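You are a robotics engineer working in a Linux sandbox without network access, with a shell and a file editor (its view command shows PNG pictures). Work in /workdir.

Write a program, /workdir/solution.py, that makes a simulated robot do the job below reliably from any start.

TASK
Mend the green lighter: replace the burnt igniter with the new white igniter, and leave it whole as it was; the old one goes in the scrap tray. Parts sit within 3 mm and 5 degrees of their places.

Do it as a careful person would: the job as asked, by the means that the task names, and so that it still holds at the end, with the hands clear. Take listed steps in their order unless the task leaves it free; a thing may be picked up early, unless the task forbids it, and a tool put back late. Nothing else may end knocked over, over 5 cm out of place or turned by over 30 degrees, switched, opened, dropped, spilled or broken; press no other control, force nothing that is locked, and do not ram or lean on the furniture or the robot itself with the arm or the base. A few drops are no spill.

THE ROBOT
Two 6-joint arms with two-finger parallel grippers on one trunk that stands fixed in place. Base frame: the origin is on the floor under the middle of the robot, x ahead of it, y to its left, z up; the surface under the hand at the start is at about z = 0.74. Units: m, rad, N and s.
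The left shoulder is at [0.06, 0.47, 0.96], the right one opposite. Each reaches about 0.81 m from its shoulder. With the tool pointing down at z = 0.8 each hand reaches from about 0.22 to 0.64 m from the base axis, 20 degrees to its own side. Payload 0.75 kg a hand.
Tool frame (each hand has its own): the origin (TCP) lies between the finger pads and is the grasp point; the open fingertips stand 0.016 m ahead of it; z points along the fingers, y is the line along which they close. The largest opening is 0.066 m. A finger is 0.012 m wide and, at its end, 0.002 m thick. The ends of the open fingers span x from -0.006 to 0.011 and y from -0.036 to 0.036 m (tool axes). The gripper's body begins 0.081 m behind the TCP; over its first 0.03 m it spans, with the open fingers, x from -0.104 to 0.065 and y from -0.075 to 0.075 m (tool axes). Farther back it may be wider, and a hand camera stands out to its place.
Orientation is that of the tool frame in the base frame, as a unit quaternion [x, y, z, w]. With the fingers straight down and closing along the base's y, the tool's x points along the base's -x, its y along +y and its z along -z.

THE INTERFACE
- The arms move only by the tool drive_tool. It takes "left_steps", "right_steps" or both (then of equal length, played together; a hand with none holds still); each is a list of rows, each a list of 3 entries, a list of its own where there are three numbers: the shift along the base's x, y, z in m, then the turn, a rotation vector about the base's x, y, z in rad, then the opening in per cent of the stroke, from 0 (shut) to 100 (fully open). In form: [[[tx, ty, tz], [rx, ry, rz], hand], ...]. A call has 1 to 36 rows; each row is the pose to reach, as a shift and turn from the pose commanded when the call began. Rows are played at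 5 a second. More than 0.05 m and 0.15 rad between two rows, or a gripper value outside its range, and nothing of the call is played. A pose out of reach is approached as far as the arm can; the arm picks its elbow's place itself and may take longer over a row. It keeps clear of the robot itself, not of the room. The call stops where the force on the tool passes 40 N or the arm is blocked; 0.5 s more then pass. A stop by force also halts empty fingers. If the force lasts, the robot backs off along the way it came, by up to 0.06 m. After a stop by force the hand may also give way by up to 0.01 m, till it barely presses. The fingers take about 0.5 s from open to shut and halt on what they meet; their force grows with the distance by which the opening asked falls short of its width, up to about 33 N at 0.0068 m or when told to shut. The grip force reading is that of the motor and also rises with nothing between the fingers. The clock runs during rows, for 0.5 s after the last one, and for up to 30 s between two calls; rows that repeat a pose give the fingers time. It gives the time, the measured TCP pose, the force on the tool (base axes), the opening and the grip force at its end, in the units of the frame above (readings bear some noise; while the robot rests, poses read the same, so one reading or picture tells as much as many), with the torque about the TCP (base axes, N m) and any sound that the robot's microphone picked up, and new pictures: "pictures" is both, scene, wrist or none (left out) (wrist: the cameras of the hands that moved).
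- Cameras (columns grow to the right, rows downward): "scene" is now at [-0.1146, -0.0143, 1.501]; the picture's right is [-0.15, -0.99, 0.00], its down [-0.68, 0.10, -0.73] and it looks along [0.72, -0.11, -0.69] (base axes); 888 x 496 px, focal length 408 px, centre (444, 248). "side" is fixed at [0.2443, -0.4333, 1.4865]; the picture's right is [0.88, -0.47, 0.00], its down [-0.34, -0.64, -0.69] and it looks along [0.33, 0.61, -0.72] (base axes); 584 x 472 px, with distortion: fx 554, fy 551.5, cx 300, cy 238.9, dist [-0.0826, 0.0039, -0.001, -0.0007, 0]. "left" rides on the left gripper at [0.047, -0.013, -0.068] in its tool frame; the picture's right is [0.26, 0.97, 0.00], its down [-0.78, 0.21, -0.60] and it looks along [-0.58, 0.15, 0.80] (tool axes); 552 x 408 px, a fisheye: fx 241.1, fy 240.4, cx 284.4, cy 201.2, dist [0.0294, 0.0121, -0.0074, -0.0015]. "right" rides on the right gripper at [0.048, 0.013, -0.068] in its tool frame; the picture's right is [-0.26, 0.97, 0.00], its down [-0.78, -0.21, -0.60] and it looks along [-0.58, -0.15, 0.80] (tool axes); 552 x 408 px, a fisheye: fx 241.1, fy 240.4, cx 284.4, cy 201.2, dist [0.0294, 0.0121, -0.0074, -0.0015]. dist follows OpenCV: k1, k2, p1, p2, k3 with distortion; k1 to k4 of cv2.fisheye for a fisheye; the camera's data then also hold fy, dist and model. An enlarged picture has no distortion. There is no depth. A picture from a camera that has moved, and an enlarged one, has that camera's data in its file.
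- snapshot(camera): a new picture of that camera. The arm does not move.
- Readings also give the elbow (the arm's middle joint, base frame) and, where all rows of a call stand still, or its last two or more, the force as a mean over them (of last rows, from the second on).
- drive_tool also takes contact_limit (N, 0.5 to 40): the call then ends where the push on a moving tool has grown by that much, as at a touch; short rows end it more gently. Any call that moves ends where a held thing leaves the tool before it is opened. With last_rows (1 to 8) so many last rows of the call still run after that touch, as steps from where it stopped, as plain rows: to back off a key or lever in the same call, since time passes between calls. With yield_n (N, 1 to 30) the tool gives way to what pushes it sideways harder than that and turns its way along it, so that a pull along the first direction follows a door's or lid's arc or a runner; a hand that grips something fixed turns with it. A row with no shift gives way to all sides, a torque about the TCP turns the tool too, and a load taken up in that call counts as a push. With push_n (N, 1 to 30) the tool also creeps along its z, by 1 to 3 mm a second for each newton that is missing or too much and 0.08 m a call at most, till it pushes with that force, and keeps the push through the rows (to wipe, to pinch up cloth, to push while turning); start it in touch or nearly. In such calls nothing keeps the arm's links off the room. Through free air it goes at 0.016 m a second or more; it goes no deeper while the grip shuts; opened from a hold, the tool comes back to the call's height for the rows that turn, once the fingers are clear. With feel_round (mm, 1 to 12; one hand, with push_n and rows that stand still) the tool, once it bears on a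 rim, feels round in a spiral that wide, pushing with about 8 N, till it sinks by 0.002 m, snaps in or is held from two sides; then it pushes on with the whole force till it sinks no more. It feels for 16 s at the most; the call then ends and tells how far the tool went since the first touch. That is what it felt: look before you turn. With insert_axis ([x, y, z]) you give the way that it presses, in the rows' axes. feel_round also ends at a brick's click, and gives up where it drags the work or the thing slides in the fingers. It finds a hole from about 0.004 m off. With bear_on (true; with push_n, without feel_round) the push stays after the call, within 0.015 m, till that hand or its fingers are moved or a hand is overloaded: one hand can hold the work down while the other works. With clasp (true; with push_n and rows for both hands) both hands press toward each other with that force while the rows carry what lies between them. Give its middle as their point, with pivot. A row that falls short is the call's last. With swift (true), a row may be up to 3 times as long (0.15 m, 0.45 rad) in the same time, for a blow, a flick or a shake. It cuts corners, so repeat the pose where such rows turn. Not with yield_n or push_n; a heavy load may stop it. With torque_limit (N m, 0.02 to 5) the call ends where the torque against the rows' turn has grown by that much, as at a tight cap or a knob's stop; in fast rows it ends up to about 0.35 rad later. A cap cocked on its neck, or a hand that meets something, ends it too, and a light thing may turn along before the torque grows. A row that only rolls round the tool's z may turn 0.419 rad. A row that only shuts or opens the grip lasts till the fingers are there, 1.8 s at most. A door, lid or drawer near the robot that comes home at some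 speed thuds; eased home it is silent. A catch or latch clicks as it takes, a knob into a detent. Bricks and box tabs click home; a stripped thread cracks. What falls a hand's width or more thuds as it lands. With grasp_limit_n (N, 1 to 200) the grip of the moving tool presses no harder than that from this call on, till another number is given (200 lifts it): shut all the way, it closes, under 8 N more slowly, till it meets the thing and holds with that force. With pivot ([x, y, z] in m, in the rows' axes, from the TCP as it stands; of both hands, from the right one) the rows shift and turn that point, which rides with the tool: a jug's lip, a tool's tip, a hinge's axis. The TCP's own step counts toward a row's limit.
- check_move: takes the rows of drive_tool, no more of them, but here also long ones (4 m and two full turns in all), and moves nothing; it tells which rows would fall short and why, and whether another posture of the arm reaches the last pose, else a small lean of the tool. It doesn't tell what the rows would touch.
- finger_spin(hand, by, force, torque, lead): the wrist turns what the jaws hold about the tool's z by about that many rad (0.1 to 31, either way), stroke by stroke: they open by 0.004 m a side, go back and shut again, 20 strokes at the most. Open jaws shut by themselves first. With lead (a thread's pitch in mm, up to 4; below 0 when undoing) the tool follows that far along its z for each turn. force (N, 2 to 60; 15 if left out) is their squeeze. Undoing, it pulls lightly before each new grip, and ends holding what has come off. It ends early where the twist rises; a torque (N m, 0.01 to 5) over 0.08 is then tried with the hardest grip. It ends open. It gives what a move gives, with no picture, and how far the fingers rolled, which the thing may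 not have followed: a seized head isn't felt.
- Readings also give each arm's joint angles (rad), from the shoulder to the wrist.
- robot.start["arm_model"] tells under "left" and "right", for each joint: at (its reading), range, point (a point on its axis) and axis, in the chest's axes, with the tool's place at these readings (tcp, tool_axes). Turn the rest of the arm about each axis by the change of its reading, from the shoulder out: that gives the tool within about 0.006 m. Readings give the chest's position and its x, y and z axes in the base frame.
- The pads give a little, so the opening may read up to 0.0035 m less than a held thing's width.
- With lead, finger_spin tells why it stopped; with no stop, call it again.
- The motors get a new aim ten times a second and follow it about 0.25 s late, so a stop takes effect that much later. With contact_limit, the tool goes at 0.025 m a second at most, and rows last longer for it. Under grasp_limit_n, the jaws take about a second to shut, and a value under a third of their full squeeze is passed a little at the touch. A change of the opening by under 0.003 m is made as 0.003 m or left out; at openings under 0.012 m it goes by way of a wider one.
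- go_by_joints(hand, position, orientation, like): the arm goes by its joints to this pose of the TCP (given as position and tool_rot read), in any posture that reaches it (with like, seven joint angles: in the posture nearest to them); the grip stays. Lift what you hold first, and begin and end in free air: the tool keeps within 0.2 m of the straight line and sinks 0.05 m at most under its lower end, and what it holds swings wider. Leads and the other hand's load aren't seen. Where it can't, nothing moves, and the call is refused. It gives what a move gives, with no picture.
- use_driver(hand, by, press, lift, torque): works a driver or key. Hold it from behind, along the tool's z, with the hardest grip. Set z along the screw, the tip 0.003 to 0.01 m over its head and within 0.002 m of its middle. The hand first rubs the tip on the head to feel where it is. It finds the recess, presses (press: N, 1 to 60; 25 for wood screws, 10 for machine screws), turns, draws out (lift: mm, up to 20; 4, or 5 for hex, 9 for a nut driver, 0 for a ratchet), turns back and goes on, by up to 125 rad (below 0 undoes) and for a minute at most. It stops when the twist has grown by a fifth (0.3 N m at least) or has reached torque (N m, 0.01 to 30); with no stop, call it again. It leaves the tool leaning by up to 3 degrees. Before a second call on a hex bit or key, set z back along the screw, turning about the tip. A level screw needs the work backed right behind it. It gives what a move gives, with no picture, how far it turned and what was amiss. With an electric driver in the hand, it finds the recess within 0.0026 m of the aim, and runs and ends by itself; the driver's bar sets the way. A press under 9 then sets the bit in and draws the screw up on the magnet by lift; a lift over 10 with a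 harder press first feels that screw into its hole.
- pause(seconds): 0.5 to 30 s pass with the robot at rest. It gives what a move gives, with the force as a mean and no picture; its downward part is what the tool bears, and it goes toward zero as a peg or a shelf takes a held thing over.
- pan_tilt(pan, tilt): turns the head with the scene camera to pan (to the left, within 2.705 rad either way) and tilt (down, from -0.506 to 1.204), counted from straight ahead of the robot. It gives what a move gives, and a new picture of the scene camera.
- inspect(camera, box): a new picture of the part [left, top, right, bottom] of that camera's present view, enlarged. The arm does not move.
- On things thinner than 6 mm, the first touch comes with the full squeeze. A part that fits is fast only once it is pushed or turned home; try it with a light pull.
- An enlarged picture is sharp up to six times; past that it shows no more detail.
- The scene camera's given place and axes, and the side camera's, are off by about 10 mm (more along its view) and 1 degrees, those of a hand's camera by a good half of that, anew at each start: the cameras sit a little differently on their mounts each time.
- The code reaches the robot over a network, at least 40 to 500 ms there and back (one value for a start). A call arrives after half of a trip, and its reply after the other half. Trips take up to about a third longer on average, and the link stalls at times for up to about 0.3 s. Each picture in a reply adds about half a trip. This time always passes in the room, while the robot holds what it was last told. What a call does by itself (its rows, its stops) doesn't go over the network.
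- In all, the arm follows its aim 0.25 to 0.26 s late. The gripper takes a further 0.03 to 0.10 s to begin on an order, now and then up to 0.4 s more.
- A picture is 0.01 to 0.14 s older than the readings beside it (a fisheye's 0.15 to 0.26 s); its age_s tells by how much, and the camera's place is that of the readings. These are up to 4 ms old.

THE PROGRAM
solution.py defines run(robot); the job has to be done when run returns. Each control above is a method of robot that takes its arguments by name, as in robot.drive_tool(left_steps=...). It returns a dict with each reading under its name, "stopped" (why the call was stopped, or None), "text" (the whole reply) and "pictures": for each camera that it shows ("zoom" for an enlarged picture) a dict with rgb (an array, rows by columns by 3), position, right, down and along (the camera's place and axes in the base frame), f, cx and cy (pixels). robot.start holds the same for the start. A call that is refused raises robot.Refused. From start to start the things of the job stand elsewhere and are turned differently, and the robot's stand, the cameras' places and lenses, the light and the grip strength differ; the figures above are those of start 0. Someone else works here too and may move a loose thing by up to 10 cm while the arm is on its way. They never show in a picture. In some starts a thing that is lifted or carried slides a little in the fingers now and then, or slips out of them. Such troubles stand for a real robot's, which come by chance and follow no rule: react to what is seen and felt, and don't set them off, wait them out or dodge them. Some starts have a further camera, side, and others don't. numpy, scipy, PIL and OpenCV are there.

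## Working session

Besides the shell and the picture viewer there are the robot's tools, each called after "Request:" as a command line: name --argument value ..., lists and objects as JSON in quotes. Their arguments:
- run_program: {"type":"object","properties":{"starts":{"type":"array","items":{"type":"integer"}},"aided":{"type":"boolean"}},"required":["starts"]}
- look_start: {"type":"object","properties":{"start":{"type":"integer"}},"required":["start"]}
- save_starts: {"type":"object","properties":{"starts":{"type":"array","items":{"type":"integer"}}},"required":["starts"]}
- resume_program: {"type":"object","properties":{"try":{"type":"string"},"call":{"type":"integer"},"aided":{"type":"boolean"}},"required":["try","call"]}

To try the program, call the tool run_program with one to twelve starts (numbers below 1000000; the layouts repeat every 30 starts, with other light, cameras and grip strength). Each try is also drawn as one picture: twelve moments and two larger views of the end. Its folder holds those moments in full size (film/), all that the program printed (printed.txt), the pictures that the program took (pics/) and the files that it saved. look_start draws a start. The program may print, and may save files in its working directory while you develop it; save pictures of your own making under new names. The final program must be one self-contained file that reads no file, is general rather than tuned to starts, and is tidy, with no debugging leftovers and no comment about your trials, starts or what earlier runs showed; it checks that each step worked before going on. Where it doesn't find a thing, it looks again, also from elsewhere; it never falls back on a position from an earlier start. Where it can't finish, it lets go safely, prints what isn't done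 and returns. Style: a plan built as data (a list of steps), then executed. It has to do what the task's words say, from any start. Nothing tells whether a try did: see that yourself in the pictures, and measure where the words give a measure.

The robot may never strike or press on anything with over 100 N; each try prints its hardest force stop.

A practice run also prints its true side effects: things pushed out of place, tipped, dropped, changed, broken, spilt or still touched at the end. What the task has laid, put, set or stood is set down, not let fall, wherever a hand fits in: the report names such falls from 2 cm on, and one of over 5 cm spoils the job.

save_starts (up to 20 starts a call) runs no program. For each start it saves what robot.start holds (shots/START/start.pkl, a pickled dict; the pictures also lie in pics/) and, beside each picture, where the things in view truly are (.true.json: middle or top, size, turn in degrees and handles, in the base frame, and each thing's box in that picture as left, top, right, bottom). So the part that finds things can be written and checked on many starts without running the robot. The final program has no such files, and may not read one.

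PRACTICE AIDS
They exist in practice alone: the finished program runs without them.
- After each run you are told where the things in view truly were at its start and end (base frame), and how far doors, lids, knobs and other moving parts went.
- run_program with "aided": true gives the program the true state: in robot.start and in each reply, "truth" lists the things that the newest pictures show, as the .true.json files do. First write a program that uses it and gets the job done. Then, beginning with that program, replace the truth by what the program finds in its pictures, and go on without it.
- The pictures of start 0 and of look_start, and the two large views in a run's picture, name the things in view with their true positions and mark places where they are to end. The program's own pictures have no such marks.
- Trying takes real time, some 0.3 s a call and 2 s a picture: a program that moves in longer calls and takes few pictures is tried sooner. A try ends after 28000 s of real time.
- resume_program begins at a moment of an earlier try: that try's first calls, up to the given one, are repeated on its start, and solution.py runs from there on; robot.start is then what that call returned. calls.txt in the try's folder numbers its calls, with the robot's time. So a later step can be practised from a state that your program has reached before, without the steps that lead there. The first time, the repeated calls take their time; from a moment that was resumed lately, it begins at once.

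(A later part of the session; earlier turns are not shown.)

View /tmp/m.png

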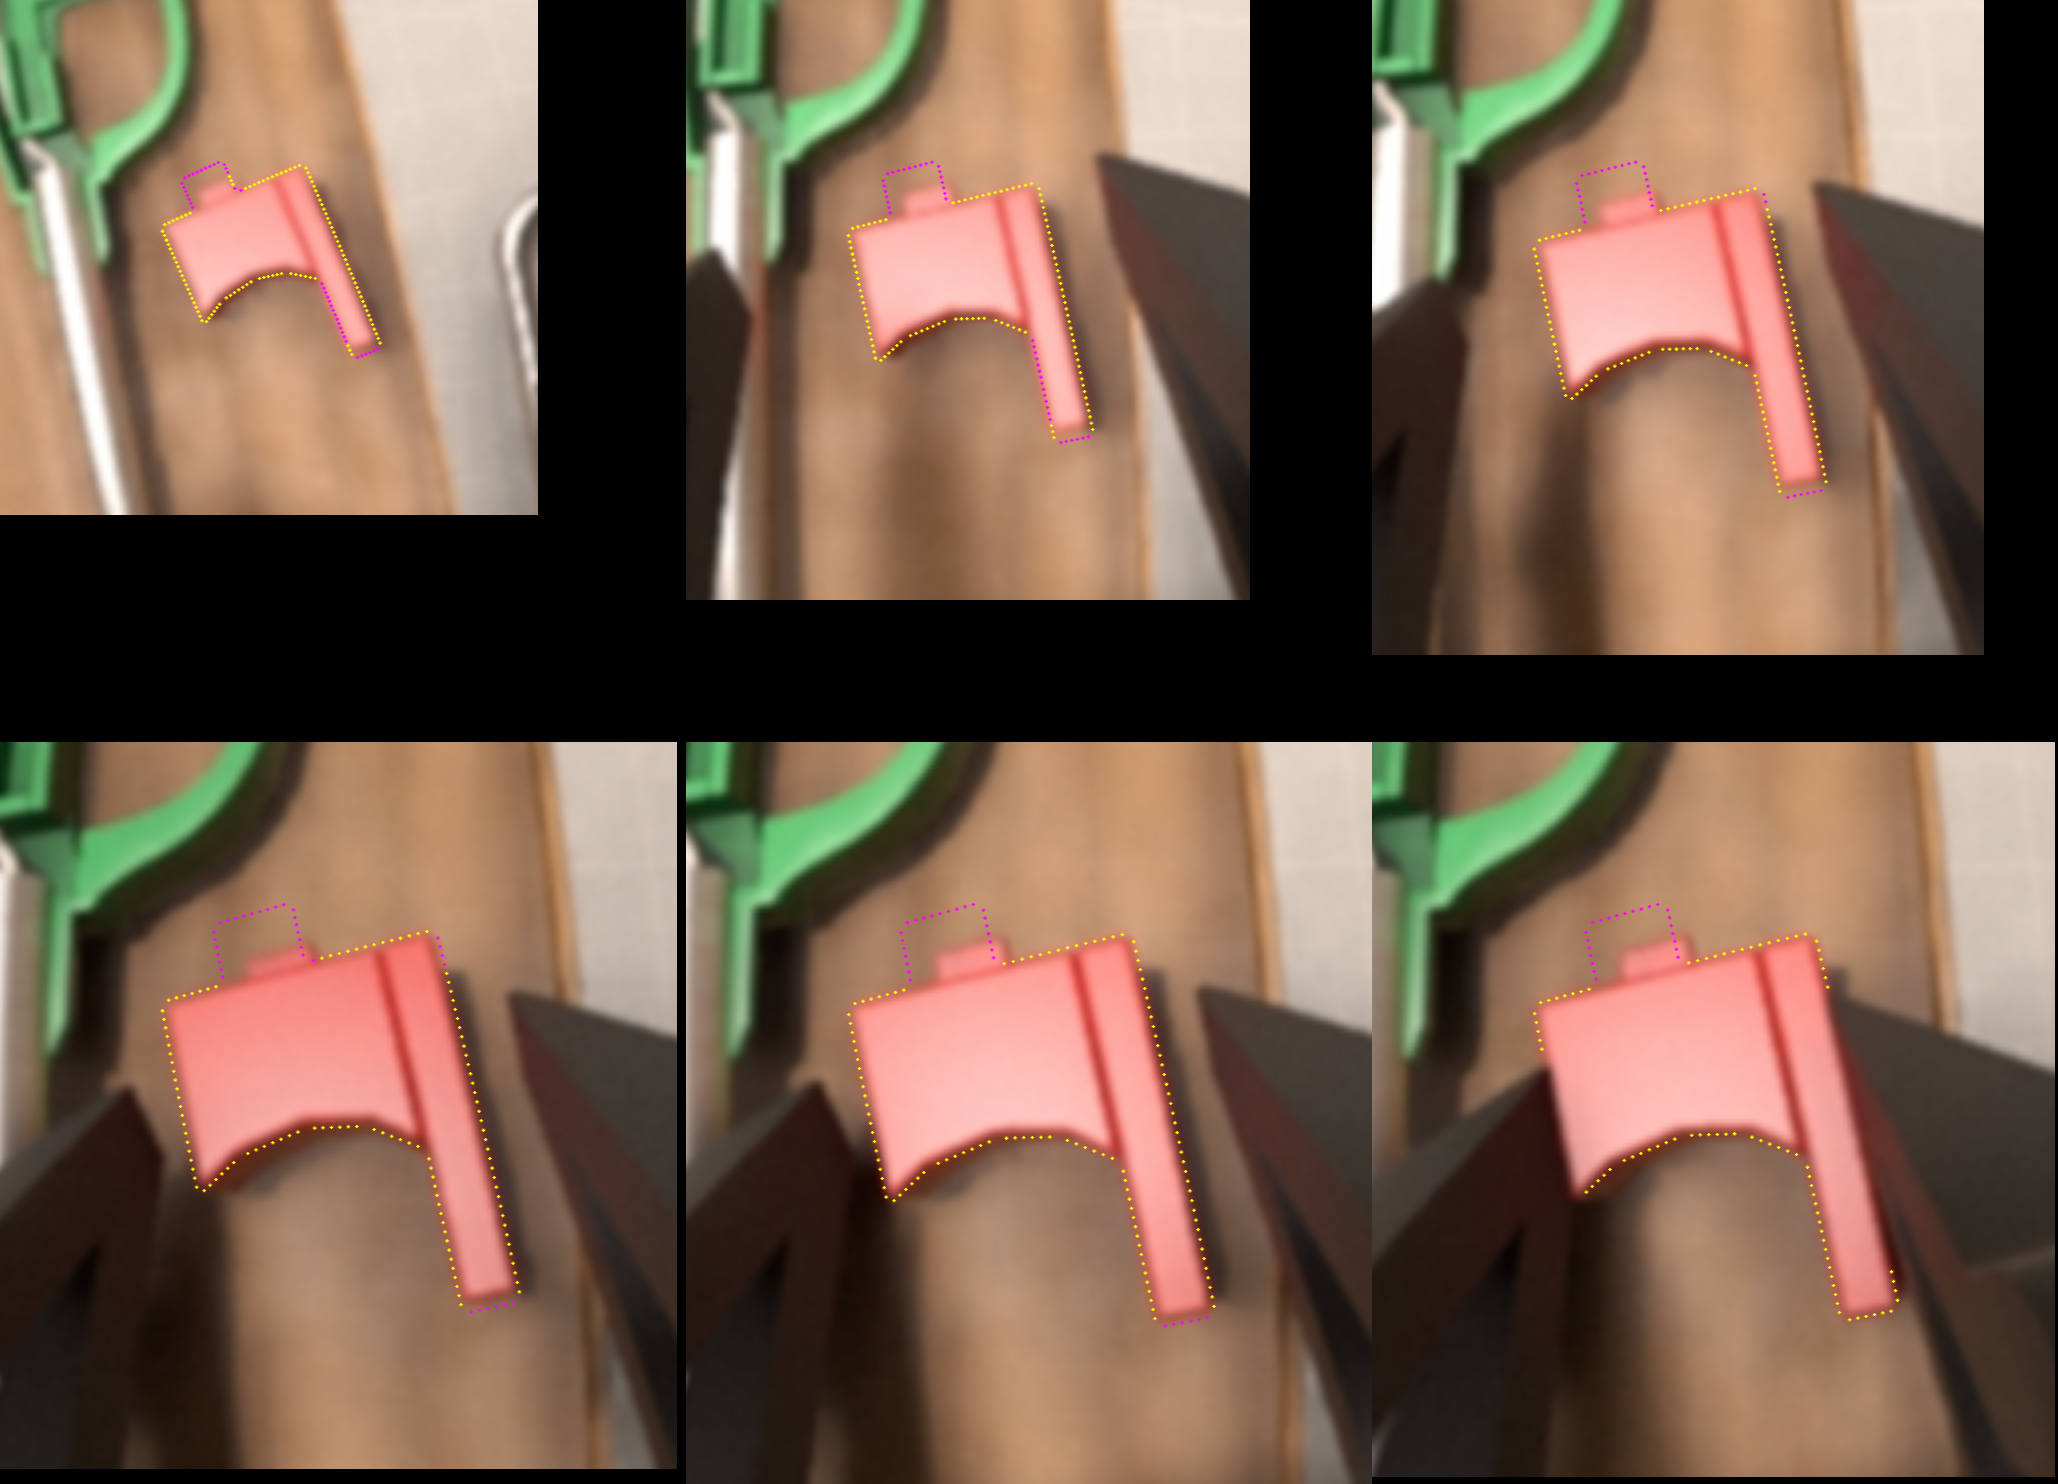

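```bash
cd /workdir && cp -r src old/src_094 && wc -l src/*.py && cat src/c_shapes.py
```

```text
  123 src/a_geo.py
  168 src/b_pic.py
   70 src/c_shapes.py
  170 src/d_arm.py
  154 src/e_est.py
  665 src/f_job.py
 1350 total


# ---------------------------------------------------------------- the things' shapes
# In mm. The lighter's y points to its tail, its x to the trigger's side, and z is counted from the
# surface that it lies on; the cover and the trigger share its frame when they are in place.

def box(x, y, middle=0.0):
    return [(a, b + middle) for a, b in ((-x, -y), (x, -y), (x, y), (-x, y), (-x, -y))]


TABLE_Z, BOARD_Z, TRAY_FLOOR = 0.740, 0.751, 4 * MM
SEAM, HEIGHT, BARREL_X, BARREL_TOP = 13.0, 26.0, -6.8, 18.0
COLLAR_ON, COLLAR_OFF, BARREL_TIP = -30.0, -122.0, -150.0
OUTLINE = [(2.8, -17.3), (6.1, -14.3), (11.3, -11.4), (16.5, -8.3), (21.5, -3.1), (25.1, 4.2), (26.8, 14.0),
           (27.0, 24.0), (26.3, 34.0), (25.2, 44.0), (22.3, 64.0), (19.4, 84.0), (17.0, 104.0),
           (14.8, 124.0), (12.9, 133.8), (10.3, 140.6), (5.6, 144.7), (-2.0, 146.5), (-8.0, 146.8),
           (-15.0, 146.0), (-21.4, 143.5), (-25.0, 137.2), (-26.5, 128.0), (-26.9, 104.0), (-26.5, 84.0),
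           (-25.8, 64.0), (-24.8, 44.0), (-23.5, 24.0), (-21.6, 4.1), (-20.0, -5.8), (-17.5, -18.3)]
RIM = [(0.08, 20.0), (0.14, 22.0), (0.42, 23.5), (0.95, 24.7), (1.85, 25.5), (3.0, 26.0)]
OCTAGON = [(7, 1), (0, 8), (0, 18), (7, 25)]
ROD = [(5 - 5 * np.cos(a), SEAM + 5 * np.sin(a)) for a in np.linspace(-1.5, 1.5, 21)]

BOARD = [Edges.straight("cool", box(128, 318), [(0, 0)], 5.0)]
TRAY = [Edges.straight("light", box(36, 41), [(0, 5)], 2.0), Edges.straight("dark", box(43, 48), [(0, 21)], 2.0)]
COVER = [Edges.curved("green", OUTLINE, RIM, 2.0)]
SHELL = [Edges.curved("green", OUTLINE, [(0, SEAM - 1), (0, SEAM)], 2.0)]
BARREL = [Edges.straight("cool", [(BARREL_X + 5 * s, y) for y in (-104, -48)[::s]], ROD, 2.0).fainter()
          for s in (1, -1)]
COLLAR = [Edges.straight("dark", [(12 * s, y) for y in (-8, 12)[::s]], OCTAGON, 1.0) for s in (1, -1)] + [
    Edges.straight("dark", [(x * s, 13 * s) for x in xs], [(0, 7), (0, top)], 0.4)
    for s, wide, top in ((1, 11, 21), (-1, 9.5, 19)) for xs in ((wide, 5.5), (-5.5, -wide))]
LEVER = [(1.4, 41.6), (-12.9, 41.6), (-12.9, 2.1), (-6.85, 2.1), (-6.85, 19.2), (-1.2, 23.0), (4.9, 24.2),
         (12.55, 22.9), (17.9, 19.85), (17.9, 41.6), (10.5, 41.6), (10.5, 48.6), (1.4, 48.6), (1.4, 41.6)]
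TRIGGER = [Edges.straight("red", LEVER, [(0, 21)], 1.0)]
UPTURNED = [Edges.straight("red", [(5 - x, y) for x, y in LEVER[::-1]], [(0, 21)], 1.0)]
PLUNGER = Edges.straight("dark", [(-3.6, -12), (-3.6, -20.4), (3.6, -20.4), (3.6, -12)], [(0, 2.6), (0, 9.4)], 1.0)
NEW = [Edges.straight("gleam", [(5.5, 9.5), (5.5, 20.35), (-5.5, 20.35), (-5.5, 9.5)], [(0, 11.7)], 0.8),
       Edges.straight("light", [(-5.9, 5), (-5.9, -11), (5.9, -11), (5.9, 5)], [(0, 11.7)], 1.0),
       Edges.straight("brass", [(-5.5, 9), (5.5, 9)], [(0, 11.7)], 0.8).fainter(), PLUNGER]
NEW_FROM_AFAR = [Edges.straight("brass", box(5.5, 5.7, 14.7), [(0, 1), (0, 11.7)], 0.8),
                 Edges.straight("dark", box(5.5, 5.7, 14.7), [(0, 1), (0, 11.7)], 1.6),
                 Edges.straight("light", box(5.9, 10, -1), [(0, 11.7)], 1.6),
                 Edges.straight("dark", box(3.6, 4.5, -16), [(0, 2.6), (0, 9.4)], 0.8)]
BURNT = [Edges.straight("dark", [(5.9, -11), (5.9, 20.5), (-5.9, 20.5), (-5.9, -11)], [(0, 0.5), (0, 11.5)], 1.0),
         Edges.straight("dark", [(-5.7, 8.8), (5.7, 8.8)], [(0, 11.7)], 0.8), PLUNGER.fainter()]

# The fingers and their rail, in the frame of their tips, and the hand cameras' usual poses in that frame; in m.
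TIP, STROKE = at(2.5, 0, 16), 0.066
RAIL = np.array([(-0.02, y, z) for y in (-0.01, 0.01) for z in (-0.08, -0.1)])
MOUNT = {"left": Pose((0.0450, -0.0126, -0.0836), rot([-0.5434, -0.4182, 1.2640])),
         "right": Pose((0.0451, 0.0126, -0.0835), rot([-0.4478, -0.5826, 1.7592]))}


def finger_section(width, side, up, bulge=0.0):
    """The four corners of one finger's cross-section, `up` metres from its tip."""
    inner, outer = width / 2 + 0.09 * up, width / 2 + 0.00156 + 0.451 * up + bulge
    front, back = 0.005 + 0.2 * up, -0.005 - 0.328 * up
    return np.array([[front, side * outer, -up], [front, side * inner, -up],
                     [back, side * inner, -up], [back, side * outer, -up]])


def finger_edges(width):
    points, along = [], []
    for side in (-1, 1):
        end, root = finger_section(width, side, 0.0), finger_section(width, side, 0.03)
        for a, b in ((root[0], end[0]), (end[1], end[2]), (end[2], root[2])):
            n = int(np.linalg.norm(b - a) / 0.0012)
            points += [a + (b - a) * (i + 0.5) / n for i in range(1, n - 1)]
            along += [side * unit(b - a)] * (n - 2)
    return Edges("dark", np.array(points)[:, None], np.array(along))
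```

```bash
cd /workdir && cat src/f_job.py | sed -n 1,330p
```

```text
# ---------------------------------------------------------------- the job

# Where the fingertips take a thing, in its frame; how thick it is there; how far the jaws open for it. In mm.
Grip = namedtuple("Grip", "point width opening")
OVER_BARREL, BARREL_GRIP = Grip((BARREL_X, -44, BARREL_TOP + 6), 0, 5), Grip((BARREL_X, -44, 7), 10, 25)
IGNITER_GRIP, IGNITER_SEAT = Grip((0, 0, 8), 10.7, 22), at(6.0, 63.5, 9)
# How the hands are turned and lean while they work, in degrees; where they wait; and how high they go, in m.
HEADING, LEAN = {"left": -90, "right": 90}, 24
REST = {"left": at(330, 340, 900, pointing(-90, LEAN)), "right": at(330, -300, 900, pointing(90, LEAN))}
HOVER, CRUISE_Z = 0.05, BOARD_Z + 0.034
# The force reading, in N, at which a push grows no further; and the aims tried in turn for a seat.
MOST_EFFORT = 33
AIMS = [at(x, y, 0) for x, y in ((0, 0), (0, 0), (-0.7, 0), (0.7, 0), (0, -0.7), (0, 0.7))]


class Job:
    """The robot's skills. Each can be run again after a failure, and goes on from how things then lie."""

    def __init__(self, robot):
        self.link = Link(robot)
        self.left, self.right = self.arms = self.link.arms
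        self.board = Part("board", BOARD)
        self.tray = Part("scrap tray", TRAY)
        self.lighter = Part("lighter", COVER, Grip((-0.6, 52, 7), 48.5, 66))
        self.collar = Part("collar", COLLAR, Grip((0, 0, 8), 23.5, 41), 0, at(BARREL_X, COLLAR_ON, 0))
        self.cover = Part("cover", COVER, Grip((1.8, 22, 18.5), 50, 66), SEAM, Pose())
        self.trigger = Part("trigger", TRIGGER, Grip((2.45, 31, 16.5), 29.8, 41), 6, Pose(),
                            faces=(TRIGGER, UPTURNED))
        self.burnt = Part("burnt igniter", BURNT, IGNITER_GRIP, 0, IGNITER_SEAT)
        self.new = Part("new igniter", NEW, IGNITER_GRIP, 0, IGNITER_SEAT, NEW_FROM_AFAR)
        self.parts = [self.board, self.tray, self.lighter, self.collar, self.cover, self.trigger, self.burnt, self.new]
        self.tracker = Tracker(self.arms, self.parts)
        for part in (self.collar, self.cover, self.trigger, self.burnt):
            self.seat(part)
        self.bench, self.home, self.grips = None, None, {}

    # ------------------------------------------------------------ seeing

    def floor(self, point):
        """The height of the surface under a point."""
        for part, half, z in ((self.tray, (0.042, 0.047), BOARD_Z + TRAY_FLOOR), (self.board, (0.13, 0.32), BOARD_Z)):
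            if part.frame and np.all(np.abs(part.pose.inv()(point)[:2]) < half):
                return z
        return TABLE_Z

    def floor_under(self, part, pose):
        return BOARD_Z if part in (self.board, self.tray) else self.floor(pose(part.middle))

    def lay(self, part, pose, **doubt):
        self.tracker.lay(part, pose, self.floor_under(part, pose), **doubt)

    def seat(self, part):
        part.frame, part.bearer = part.seat, self.lighter

    def lose(self, part):
        """The part has left its bearer, and lies somewhere near where it last was."""
        part.fallen = True
        self.lay(part, part.pose)

    def snapshot(self, arm):
        return Picture(self.link.call("snapshot", camera=arm.hand)["pictures"][arm.hand])

    def view(self, arm, picture, part):
        """The picture without the fingers, other parts in them, and a neighbour that hides this part's edges."""
        picture.pose = arm.pose @ arm.mount
        bodies = [other.body for other in self.parts if other.bearer is arm and other is not part]
        if part is self.collar:
            bodies.append(self.lighter.pose(points_of(COVER)))
        if part is self.board:
            bodies.append(self.tray.body)
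        return picture.without(*self.left.fingers, *self.right.fingers, *bodies)

    def refit(self, arm, picture, part):
        """Corrects the pose of a part that is about where it is thought to be; says whether it is."""
        view, passes = self.view(arm, picture, part), [(0.0015, 4, 0.7), (0.004, 11, 0.6), (0.008, 24, 0.6)]
        if part is self.collar:
            passes.append((0.0, 4, 0.5))  # it is black, and its edges fade in its shadow
        for shift, reach, least in passes:
            self.tracker.loosen(part, shift)
            if self.tracker.fit(arm, view, part, reach, least):
                return True
        return False

    def look(self, arm, *parts):
        """Checks and corrects the poses of these parts in a new picture; the board serves as a landmark."""
        picture = self.snapshot(arm)
        for part in parts:
            if not self.refit(arm, picture, part):
                raise Trouble(f"the {part.name} isn't where it should be")
        self.tracker.fit(arm, self.view(arm, picture, self.board), self.board, 6, 0.6)

    def seek(self, picture, part, centre, radius, height=0.0):
        """Where the part lies in a picture, `height` above the surface; or None."""
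        shapes = part.fallen and part.faces or [part.shape if picture.fisheye else part.from_afar or part.shape]
        nearly_square = part in (self.collar, self.tray)
        turn = np.radians(40 if nearly_square else 180 if part.fallen else 90)
        floor = self.floor_under(part, Pose(centre - part.middle))
        for _ in range(2):
            centre = np.r_[centre[:2], floor + height - part.foot]
            score, pose, shape = max(((*picture.seek(shape, centre, radius, turn), shape) for shape in shapes),
                                     key=lambda match: match[0])
            if floor == self.floor_under(part, pose):
                break
            floor = self.floor_under(part, pose)
        self.score = score
        if part.faces and score > 0.45:
            part.shape = shape
        return pose if score > 0.45 else None

    def alone_in(self, picture, part):
        """The picture without the other known things that could be taken for this part."""
        others = [other for other in self.parts[2:] if other is not part and other.frame and not other.bearer]
        return picture if part is self.collar else picture.without(*(other.body for other in others))

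    def find(self, arm, part):
        """Seeks a lying part all round its last place, a fallen one also on the other things; says if it was found."""
        picture, before = self.snapshot(arm), part.pose
        self.tracker.fit(arm, self.view(arm, picture, self.board), self.board, 11, 0.6)
        view = self.view(arm, picture, part)
        for sight, height in [(self.alone_in(view, part), 0.0)] + [(view, 0.011)] * part.fallen:
            pose = self.seek(sight, part, before(part.middle), 0.125, height)
            if pose:
                self.tracker.lay(part, pose, pose.p[2] + part.foot)
                if part is self.tray or self.refit(arm, picture, part):
                    return True
                self.lay(part, before)
        return False

    def search(self, parts, centre, radius):
        """Seeks lying parts with the head's camera."""
        for arm in self.arms[::-1]:
            self.rest(arm)
        for pan in (0.0, 0.4, -0.4):
            picture = Picture(self.link.call("pan_tilt", pan=pan, tilt=0.85)["pictures"]["scene"])
            for part in list(parts):
                pose = self.seek(picture, part, centre, radius)
                if pose:
                    self.lay(part, pose, shift=0.03, turn=0.04)
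                    parts = [other for other in parts if other is not part]
            if not parts:
                return
        raise Trouble(f"the {parts[0].name} can't be found")

    def locate(self, arm, part):
        """Finds a lying part: from near by, from farther off, and at last with the head's camera."""
        for attempt in range(2):
            for x, y, z in ((0, 35, 90), (-20, 60, 160), (-70, 0, 160), (-40, 130, 200)):
                arm.move(at(x, arm.side * y, z, REST[arm.hand].R).shifted(part.pose(part.middle)),
                         None if arm in self.grips else STROKE)
                if self.find(arm, part):
                    return
            if attempt == 0:
                self.search([part], part.pose(part.middle), 0.2)
        raise Trouble(f"the {part.name} can't be made out")

    # ------------------------------------------------------------ handling

    def load(self, arm):
        """The part in this hand, or None."""
        return next((part for part in self.parts if part.bearer is arm), None)

    def rest(self, arm):
        if np.linalg.norm(arm.pose.p - REST[arm.hand].p) > 0.04:
            arm.move(REST[arm.hand])

    def alone(self, hand):
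        """This hand's arm, once the other is out of its way."""
        arm, other = self.arms if hand == "left" else self.arms[::-1]
        self.rest(other)
        return arm

    def grasp(self, arm, part, grip):
        """The fingertips' pose for a grip, in the part's frame: the usual one, or else one within reach."""
        leans = (35, LEAN, 12, 0) if part.shape is UPTURNED else (LEAN, 35, 12, 0)
        for turn, lean in itertools.product((0, 15, -15, 25, -25), leans):
            pose = at(*grip.point, pointing(HEADING[arm.hand] + turn, lean))
            if all(arm.reaches((part.pose @ pose).raised(z)) for z in (0, HOVER)):
                return pose
        raise Trouble(f"the {part.name} is out of reach")

    def holds(self, arm):
        """Whether the jaws stand as wide as the thing that they took."""
        return arm in self.grips and abs(arm.width - self.grips[arm].width * MM) < 3 * MM

    def descend(self, arm, part, grasp):
        """Lowers the open fingertips round a part, over again till they are true; says whether they got there."""
        for _ in range(4):
            for height in (0.013, 0.004, 0.0):
                arm.move((part.pose @ grasp).raised(height), free=height > 0.01 or not part.fallen)
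            self.look(arm, part.bearer or part)
            miss = part.pose.inv()(arm.pose.p) - grasp.p
            if np.all(np.abs(miss) < np.array([1.8, 2.5, 1.2]) * MM) or miss[2] > 5 * MM:
                break
        return np.linalg.norm(miss) < 5 * MM

    def approach(self, arm, part, grip):
        """Brings the open fingertips to a grip, off centre if something is in the way of one of them."""
        grasp, play = self.grasp(arm, part, grip), (grip.opening - grip.width) / 2 - 2.5
        for height in (HOVER, 0.026):
            arm.move((part.pose @ grasp).raised(height), grip.opening * MM)
            self.look(arm, part.bearer or part)
        if not any(self.descend(arm, part, at(x, 0, 0) @ grasp) for x in (0, -play, play)):
            raise Trouble(f"the {arm.hand} hand doesn't get to the {part.name}")

    def take(self, arm, part):
        """Shuts the jaws on a part."""
        self.approach(arm, part, part.grip)
        arm.jaws(0.0)
        self.grips[arm] = part.grip
        if not self.holds(arm):
            raise Trouble(f"the {part.name} isn't between the jaws")

    def carry(self, arm, pose, free=True):
        """Brings the part in the hand to this pose, in legs short enough for the arm not to sag."""
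        part = self.load(arm)
        start, twist = arm.pose, arm.way_to(pose @ part.frame.inv())
        for share in np.linspace(0, 1, int(np.linalg.norm(twist[:3]) / 0.1) + 2)[1:]:
            arm.move(start.nudged(share * twist), free=free)
            if not self.holds(arm):
                raise Trouble(f"the {part.name} slipped out of the fingers")

    def cruising(self, part, pose):
        """The pose at the height for carrying: over all else, yet low enough for a slip to do no harm."""
        return pose.raised(CRUISE_Z - part.foot - pose.p[2])

    def lift(self, arm):
        part = self.load(arm)
        start = part.pose
        if start.p[2] + part.foot < CRUISE_Z - 0.012:
            for height in (0.004, 0.012):
                self.carry(arm, start.raised(height), free=False)
            self.carry(arm, self.cruising(part, start))

    def make_room(self, part):
        """Slides the lighter, by its barrel, away from a part that lies against it; says whether it had to."""
        lighter = self.lighter
        x, y, _ = lighter.pose.inv()(part.pose(np.array(part.grip.point) * MM))
        away = np.array([-x, np.clip(y, -0.15, 0.12) - y, 0])
        gap = cKDTree(lighter.body[:, :2]).query(part.body[:, :2])[0].min()
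        if gap > 0.008 or np.linalg.norm(away) < 0.022:
            return False
        arm, shift = self.alone("right"), 0.045 * lighter.pose.R @ unit(away)
        self.locate(arm, lighter)
        self.approach(arm, lighter, BARREL_GRIP)
        arm.jaws(0.0)
        arm.move(arm.pose.shifted(shift), free=False)
        self.lay(lighter, lighter.pose.shifted(shift))
        self.let_go(arm, BARREL_GRIP.opening)
        return True

    def pick(self, arm, part):
        """Finds a part, takes it and lifts it."""
        if part.bearer is not arm:
            self.locate(arm, part.bearer or part)
            if not part.bearer and part is not self.lighter and self.make_room(part):
                self.locate(self.alone(arm.hand), part)
            self.take(arm, part)
            self.tracker.hold(part, arm)
            self.look(arm, part)
        self.lift(arm)
        if part.shape is UPTURNED:
            self.turn_over(arm, part)
            raise Trouble(f"the {part.name} lay upside down")

    def turn_over(self, arm, part):
        """Stands the part in the hand on its far end, well away from all else, and tips it over from there."""
        self.carry(arm, self.cruising(part, self.free_place(part, 0.11)))
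        self.carry(arm, Pose(arm.pose.p, pointing(HEADING[arm.hand], -52)) @ part.frame)
        floor = self.floor(part.pose.p)
        for height in (0.008, 0.0):
            self.carry(arm, part.pose.raised(floor + height - part.body[:, 2].min()), free=height > 0)
        spot = Pose.flat(*arm.pose.p[:2], floor, 0)
        self.lose(part)
        self.let_go(arm, STROKE / MM)
        for y, z in ((-24, 55), (-24, 25), (-20, 16), (20, 30)):
            arm.move(spot @ at(5, -arm.side * y, z, REST[arm.hand].R), 0.01)

    def let_go(self, arm, opening):
        """Opens the jaws and rises from what they held."""
        self.grips.pop(arm, None)
        arm.jaws(opening * MM)
        start = arm.pose
        arm.move(start.raised(0.012), free=False)
        for _ in range(3):
            arm.move(start.raised(max(0.02, CRUISE_Z + 0.008 - start.p[2])))
            if arm.pose.p[2] > CRUISE_Z:
                break

    def lower(self, arm, place):
        """Sets the part in the hand down flat at a place, and lets go."""
        part = self.load(arm)
        pose = Pose.flat(*place.p[:2], self.floor_under(part, place) - part.foot, place.yaw)
        for height in (0.014, 0.005):
            self.carry(arm, pose.raised(height))
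        for depth in (0.0015, 0.004, 0.007):
            self.carry(arm, pose.raised(-depth), free=False)
            if part.pose.p[2] > pose.p[2] - depth + 0.0012:
                break
        self.lay(part, part.pose)
        self.let_go(arm, part.grip.opening)

    def free_place(self, part, gap=0.024):
        """A place for the part near the bench: this far from all else, clear of the robot, and well within reach."""
        if part is self.lighter:
            return self.bench
        others = [other for other in self.parts if other is not part and not other.held]
        taken = cKDTree(np.vstack([other.body[:, :2] for other in others]))
        outline, side = points_of(part.shape) - part.middle, part.bearer.side
        spots = [(x, side * y, 0) for x in np.arange(0.37, 0.52, 0.005) for y in np.arange(0.05, 0.35, 0.01)]
        room = lambda spot: min(taken.query((outline + spot)[:, :2])[0].min(), gap)
        stretch = lambda spot: max(np.linalg.norm((spot - part.bearer.chain.points[0])[:2]), 0.45)
        merit = lambda spot: room(spot) - 0.1 * stretch(spot) - 0.01 * spot[0] - 0.003 * abs(spot[1])
        return Pose(max(spots, key=merit) - part.middle)

    def set_down(self, arm, place):
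        part = self.load(arm)
        self.carry(arm, self.cruising(part, place))
        self.look(arm, part)
        self.lower(arm, place)

    def bring(self, arm, goal, place):
        """Carries the part in the hand to over a place on another thing, and finds that thing anew."""
        self.carry(arm, self.cruising(self.load(arm), goal.pose @ place))
        if not self.find(arm, goal):
            self.locate(arm, goal)

    def strain(self, sense, sound):
        """The right hand pushes the collar along the barrel ever harder, and the left holds against it."""
```

```bash
cd /workdir && cat src/f_job.py | sed -n 330,670p
```

```text
        """The right hand pushes the collar along the barrel ever harder, and the left holds against it."""
        start, axis = self.collar_y(), sense * self.lighter.pose.R[:, 1]
        for force in range(4, 46, 2):
            self.left.push(-force * axis - 3 * UP)
            self.right.push(force * axis - 3 * UP)
            moved = sense * (self.collar_y() - start)
            if self.link.heard(sound) or moved > 20 or max(self.left.effort, self.right.effort) > MOST_EFFORT:
                break
        self.force = force
        self.left.push(np.zeros(3))
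        self.tracker.hold(self.lighter, self.left)  # anew, since it turns in the jaws under the load
        self.look(self.left, self.lighter)

    def on_barrel(self, y):
        """The collar's pose on the barrel: it hangs loose there, and has to be lifted onto the case's neck."""
        return self.lighter.pose @ at(BARREL_X, y, np.interp(y, (-100, -55, -37), (0.7, 1.7, 2.7)))

    def slide_collar(self, places):
        for y in places:
            self.carry(self.right, self.on_barrel(y), free=y < -50)

    def collar_y(self):
        """How far along the lighter the collar sits, in mm."""
        return self.lighter.pose.inv()(self.collar.pose.p)[1] / MM

    def thread_collar(self):
        """Finds the loose collar, and slips it over the barrel's tip again if it has come off."""
        arm, collar, y = self.alone("right"), self.collar, BARREL_TIP - 25
        for _ in range(3):
            self.locate(arm, self.lighter)
            self.locate(arm, collar)
            if np.linalg.norm(collar.pose.p - self.on_barrel(max(self.collar_y(), BARREL_TIP)).p) < 7 * MM:
                return
            self.pick(arm, collar)
            self.carry(arm, self.cruising(collar, self.on_barrel(y)))
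            self.look(arm, collar)
            self.carry(arm, self.on_barrel(y).raised(0.01))
            self.slide_collar([y, y + 15, y + 30, COLLAR_OFF])
            self.lay(collar, collar.pose)
            self.let_go(arm, collar.grip.opening)
        raise Trouble("the collar doesn't go over the barrel")

    def hold_by_both_ends(self):
        """The left hand takes the case and the right the collar, as they lie."""
        left, right = self.arms
        if not self.collar.bearer:
            self.thread_collar()
        self.locate(self.alone("left"), self.lighter)
        self.take(left, self.lighter)
        right.move(self.lighter.pose @ at(BARREL_X, -35, 65, REST["right"].R))
        self.look(right, self.lighter)
        self.take(right, self.collar)
        self.tracker.hold(self.lighter, left)
        self.tracker.hold(self.collar, right)
        self.look(left, self.lighter)

    def release_both_ends(self):
        for arm, part in ((self.right, self.collar), (self.left, self.lighter)):
            self.lay(part, part.pose)
            self.let_go(arm, part.grip.opening)

    def regroup(self):
        """After a failure: sets down what the hands hold, and takes them clear of the work."""
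        if self.collar.held:
            self.release_both_ends()
        for arm in self.arms[::-1]:
            part = self.load(arm)
            if part and self.holds(arm):
                self.lift(arm)
                place = self.free_place(part)
                self.carry(arm, self.cruising(part, place))
                self.lower(arm, place)
            else:
                if part:
                    self.lose(part)
                if arm in self.grips or arm.pose.p[2] < CRUISE_Z:
                    self.let_go(arm, min(66, arm.width / MM + 12))

    # ------------------------------------------------------------ the steps

    def survey(self):
        """Finds the things, and how the hand cameras and the arms' readings are off."""
        things = [self.board, self.tray, self.lighter, self.new]
        self.search(things, np.array([0.48, 0.05, 0]), 0.35)
        for part in things[1:]:
            part.attach(self.board, part.pose)
        for hand in ("right", "left"):
            arm = self.alone(hand)
            for offset, reach in (((-0.12, 0.18 * arm.side, 0.19), 48), ((-0.10, 0.12 * arm.side, 0.11), 24)):
                arm.move(Pose(self.board.pose.p + offset, REST[hand].R), STROKE)
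                picture = self.snapshot(arm)
                arm.mount = find_mount(picture, hand, arm.width) or arm.mount
                if not self.tracker.fit(arm, self.view(arm, picture, self.board), self.board, reach, 0.5):
                    raise Trouble("the board can't be made out")
            if arm.mount is MOUNT[hand]:
                raise Trouble(f"the {hand} camera doesn't show the fingers")
        for part in things[1:]:
            self.lay(part, part.pose, shift=0.01)
        edge = self.board.body[:, 0].min()
        self.bench = Pose.flat(min(0.36, edge - 0.065), -0.04, TABLE_Z, 0)

    def fetch_lighter(self):
        arm = self.alone("left")
        self.locate(arm, self.lighter)
        self.take(arm, self.lighter)
        self.home = self.home or self.lighter.pose
        self.tracker.hold(self.lighter, arm)
        self.look(arm, self.lighter)
        self.lift(arm)
        self.set_down(arm, self.bench)
        self.look(arm, self.lighter)
        self.lighter.shape = COVER + BARREL

    def pull_collar(self):
        if not self.link.heard("pop"):
            self.seat(self.collar)
        self.hold_by_both_ends()
        if not self.link.heard("pop"):
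            self.strain(-1, "pop")
        if not self.link.heard("pop") and self.collar_y() > COLLAR_ON - 15:
            raise Trouble("the collar doesn't come off")
        self.slide_collar([y for y in (-70, -100, COLLAR_OFF) if y < self.collar_y()])
        self.release_both_ends()
        if self.collar_y() > COLLAR_OFF + 15:
            raise Trouble("the collar doesn't slide along the barrel")

    def pull_cover(self, loose):
        """The right fingertips press on the barrel and the left hand pulls up, ever harder, till the cover is loose."""
        self.right.move(self.right.pose.raised(-0.006), free=False)
        self.right.push(-10 * UP)
        for force in range(4, 22, 2):
            if self.right.effort < MOST_EFFORT - 3:
                self.right.push(-min(6 + 1.6 * force, 27) * UP)
            if not self.pins_barrel():
                break
            self.left.push(force * UP)
            self.force = force
            if loose():
                return
        self.left.relax()

    def pins_barrel(self):
        """Whether the right fingertips are on top of the barrel."""
        return abs(self.right.pose.p[2] - self.lighter.pose.p[2] - BARREL_TOP * MM) < 5 * MM

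    def pry_cover(self):
        left, right, cover = self.alone("left"), self.right, self.cover
        if cover.bearer is not self.lighter:
            return
        self.locate(left, self.lighter)
        self.take(left, cover)
        self.approach(right, self.lighter, OVER_BARREL)
        in_hand, height = left.pose.inv() @ cover.pose, left.pose.p[2]
        loose = lambda: self.link.heard("pop") or self.pins_barrel() and left.pose.p[2] > height + 0.025
        trouble = attempt(self.pull_cover, loose)
        if not loose():
            raise Trouble(trouble or "the cover doesn't come off")
        cover.attach(left, left.pose @ in_hand)
        self.tracker.hold(cover, left)
        self.lighter.shape = SHELL + BARREL
        self.carry(left, self.cruising(cover, self.lighter.pose))
        self.let_go(right, OVER_BARREL.opening + 12)

    def put_aside(self, hand, name):
        arm, part = self.alone(hand), getattr(self, name)
        self.pick(arm, part)
        self.set_down(arm, self.free_place(part))
        self.look(arm, part)

    def scrap(self, hand, name):
        arm, part = self.alone(hand), getattr(self, name)
        self.pick(arm, part)
        self.bring(arm, self.tray, Pose())
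        self.set_down(arm, self.tray.pose)
        self.look(arm, part)
        self.locate(arm, self.tray)
        if self.floor_under(part, part.pose) != self.floor(self.tray.pose.p):
            raise Trouble(f"the {part.name} isn't in the tray")

    def insert(self, arm, part, entry, slack, aside=None):
        """Lowers the part in the hand into its seat and lets go.

        The seat begins `entry` mm above its place, and the part is in when it seems less than `slack` mm
        above it. A part that would hide the lighter is held `aside` for the look.
        """
        seat = lambda: self.lighter.pose @ part.seat
        miss = lambda goal: goal.inv()(part.pose(part.middle)) - part.middle
        sights = [part] if aside else [part, self.lighter]
        for aim in AIMS:
            over = lambda height: seat() @ aim @ at(0, 0, height)
            self.carry(arm, self.cruising(part, seat() @ aside if aside else seat()))
            self.look(arm, part, self.lighter)
            if aside:
                self.carry(arm, self.cruising(part, seat()))
            self.carry(arm, over(entry + 11))
            self.look(arm, *sights)
            for _ in range(5):
                self.carry(arm, over(entry + 2))
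                if np.linalg.norm(miss(over(0))[:2]) < 0.8 * MM:
                    break
                self.carry(arm, over(entry + 7))
            self.carry(arm, over(-1.5), free=False)
            self.tracker.loosen(part, 0.006)
            self.look(arm, *sights)
            self.miss = miss(seat()), seat().inv() @ part.pose
            level = (seat().inv() @ part.pose).angle < np.radians(4)
            if self.link.heard("snap") or level and np.all(np.abs(miss(seat())) < np.array([1.6, 1.6, slack]) * MM):
                self.seat(part)
                return self.let_go(arm, part.grip.opening)
            self.lift(arm)
        raise Trouble(f"the {part.name} doesn't go into its seat")

    def fit(self, hand, name, entry, slack):
        """Puts a part into the open case, and checks that it lies there once the hand is off it."""
        arm, part = self.alone(hand), getattr(self, name)
        self.pick(arm, part)
        self.bring(arm, self.lighter, part.seat)
        self.insert(arm, part, entry, slack)
        picture = self.snapshot(arm)
        self.tracker.lay(part, part.pose, part.pose.p[2] + part.foot)
        seen = self.refit(arm, picture, self.lighter) and self.refit(arm, picture, part)
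        off = (self.lighter.pose @ part.seat).inv() @ part.pose
        self.off = off
        if not seen or np.linalg.norm(off.p) > 2.5 * MM or off.angle > np.radians(4):
            self.lose(part)
            raise Trouble(f"the {part.name} doesn't lie in its seat")
        self.seat(part)

    def close_cover(self):
        arm, cover = self.alone("left"), self.cover
        if not self.link.heard("snap"):
            if not cover.fallen:
                self.locate(arm, self.lighter)
            self.pick(arm, cover)
            self.lighter.shape = SHELL + BARREL
            self.insert(arm, cover, 9, 2.6, at(62, 25, 0))
        self.seat(cover)
        self.lighter.shape = COVER + BARREL
        if not self.link.heard("snap"):
            self.press_cover(arm)

    def press_cover(self, arm):
        """Presses on the cover with the fingertips, ever harder, till it snaps shut."""
        top = lambda: self.lighter.pose @ at(-2, 60, HEIGHT, pointing(HEADING[arm.hand], 0))
        arm.move(top().raised(0.025), 0.016)
        self.look(arm, self.lighter)
        for height in (0.008, 0.003):
            arm.move(top().raised(height))
        arm.move(top(), free=False)
        for force in range(4, 26, 2):
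            arm.push(-force * UP)
            if self.link.heard("snap"):
                break
        self.force = force
        self.let_go(arm, 16)
        if not self.link.heard("snap"):
            raise Trouble("the cover doesn't snap shut")

    def push_collar(self):
        if not self.link.heard("snap"):
            self.hold_by_both_ends()
            self.slide_collar([y for y in (-80, -55, -48, -42, -37, -33) if y > self.collar_y()])
            if not self.link.heard("snap"):
                self.strain(1, "snap")
            self.release_both_ends()
        if not self.link.heard("snap"):
            raise Trouble("the collar doesn't snap on")
        self.seat(self.collar)
        self.lighter.shape = COVER

    def return_lighter(self):
        arm = self.alone("left")
        self.pick(arm, self.lighter)
        self.set_down(arm, self.home)
        self.look(arm, self.lighter)
        off = self.home.inv() @ self.lighter.pose
        if np.linalg.norm(off.p) > 0.01 or off.angle > np.radians(5):
            raise Trouble("the lighter isn't back in its place")

    def withdraw(self):
        for arm in self.arms:
            if arm in self.grips:
                self.let_go(arm, STROKE / MM)
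            self.rest(arm)


# Each step: what it does, the skill, and the skill's arguments.
PLAN = [
    ("find the things", Job.survey),
    ("lay the lighter where both hands reach it", Job.fetch_lighter),
    ("pull the collar off the case", Job.pull_collar),
    ("pry the cover off", Job.pry_cover),
    ("put the cover aside", Job.put_aside, "left", "cover"),
    ("take the trigger out", Job.put_aside, "right", "trigger"),
    ("put the burnt igniter in the scrap tray", Job.scrap, "right", "burnt"),
    ("fit the new igniter", Job.fit, "left", "new", 4, 2.3),
    ("fit the trigger", Job.fit, "right", "trigger", 6, 4.5),
    ("close the cover", Job.close_cover),
    ("push the collar home", Job.push_collar),
    ("put the lighter back", Job.return_lighter),
    ("take the hands clear", Job.withdraw),
]
ATTEMPTS = 6


def attempt(action, *arguments):
    """Runs an action; gives what went wrong, or None."""
    try:
        action(*arguments)
    except (Trouble, np.linalg.LinAlgError) as trouble:
        return str(trouble)
    return None


def perform(job, title, skill, *arguments):
    """Runs one step of the plan, over again after each failure; says whether it worked."""
    job.link.sounds.clear()
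    for _ in range(ATTEMPTS):
        trouble = attempt(skill, job, *arguments)
        if not trouble:
            return True
        print(f"Trouble at '{title}': {trouble}.")
        for _ in range(3):
            if not attempt(job.regroup):
                break
    return False


def run(robot):
    job = Job(robot)
    for number, step in enumerate(PLAN):
        if not perform(job, *step):
            attempt(job.withdraw)
            print("Not done:", "; ".join(title for title, *_ in PLAN[number:]))
            return
    print("The lighter is mended.")
```

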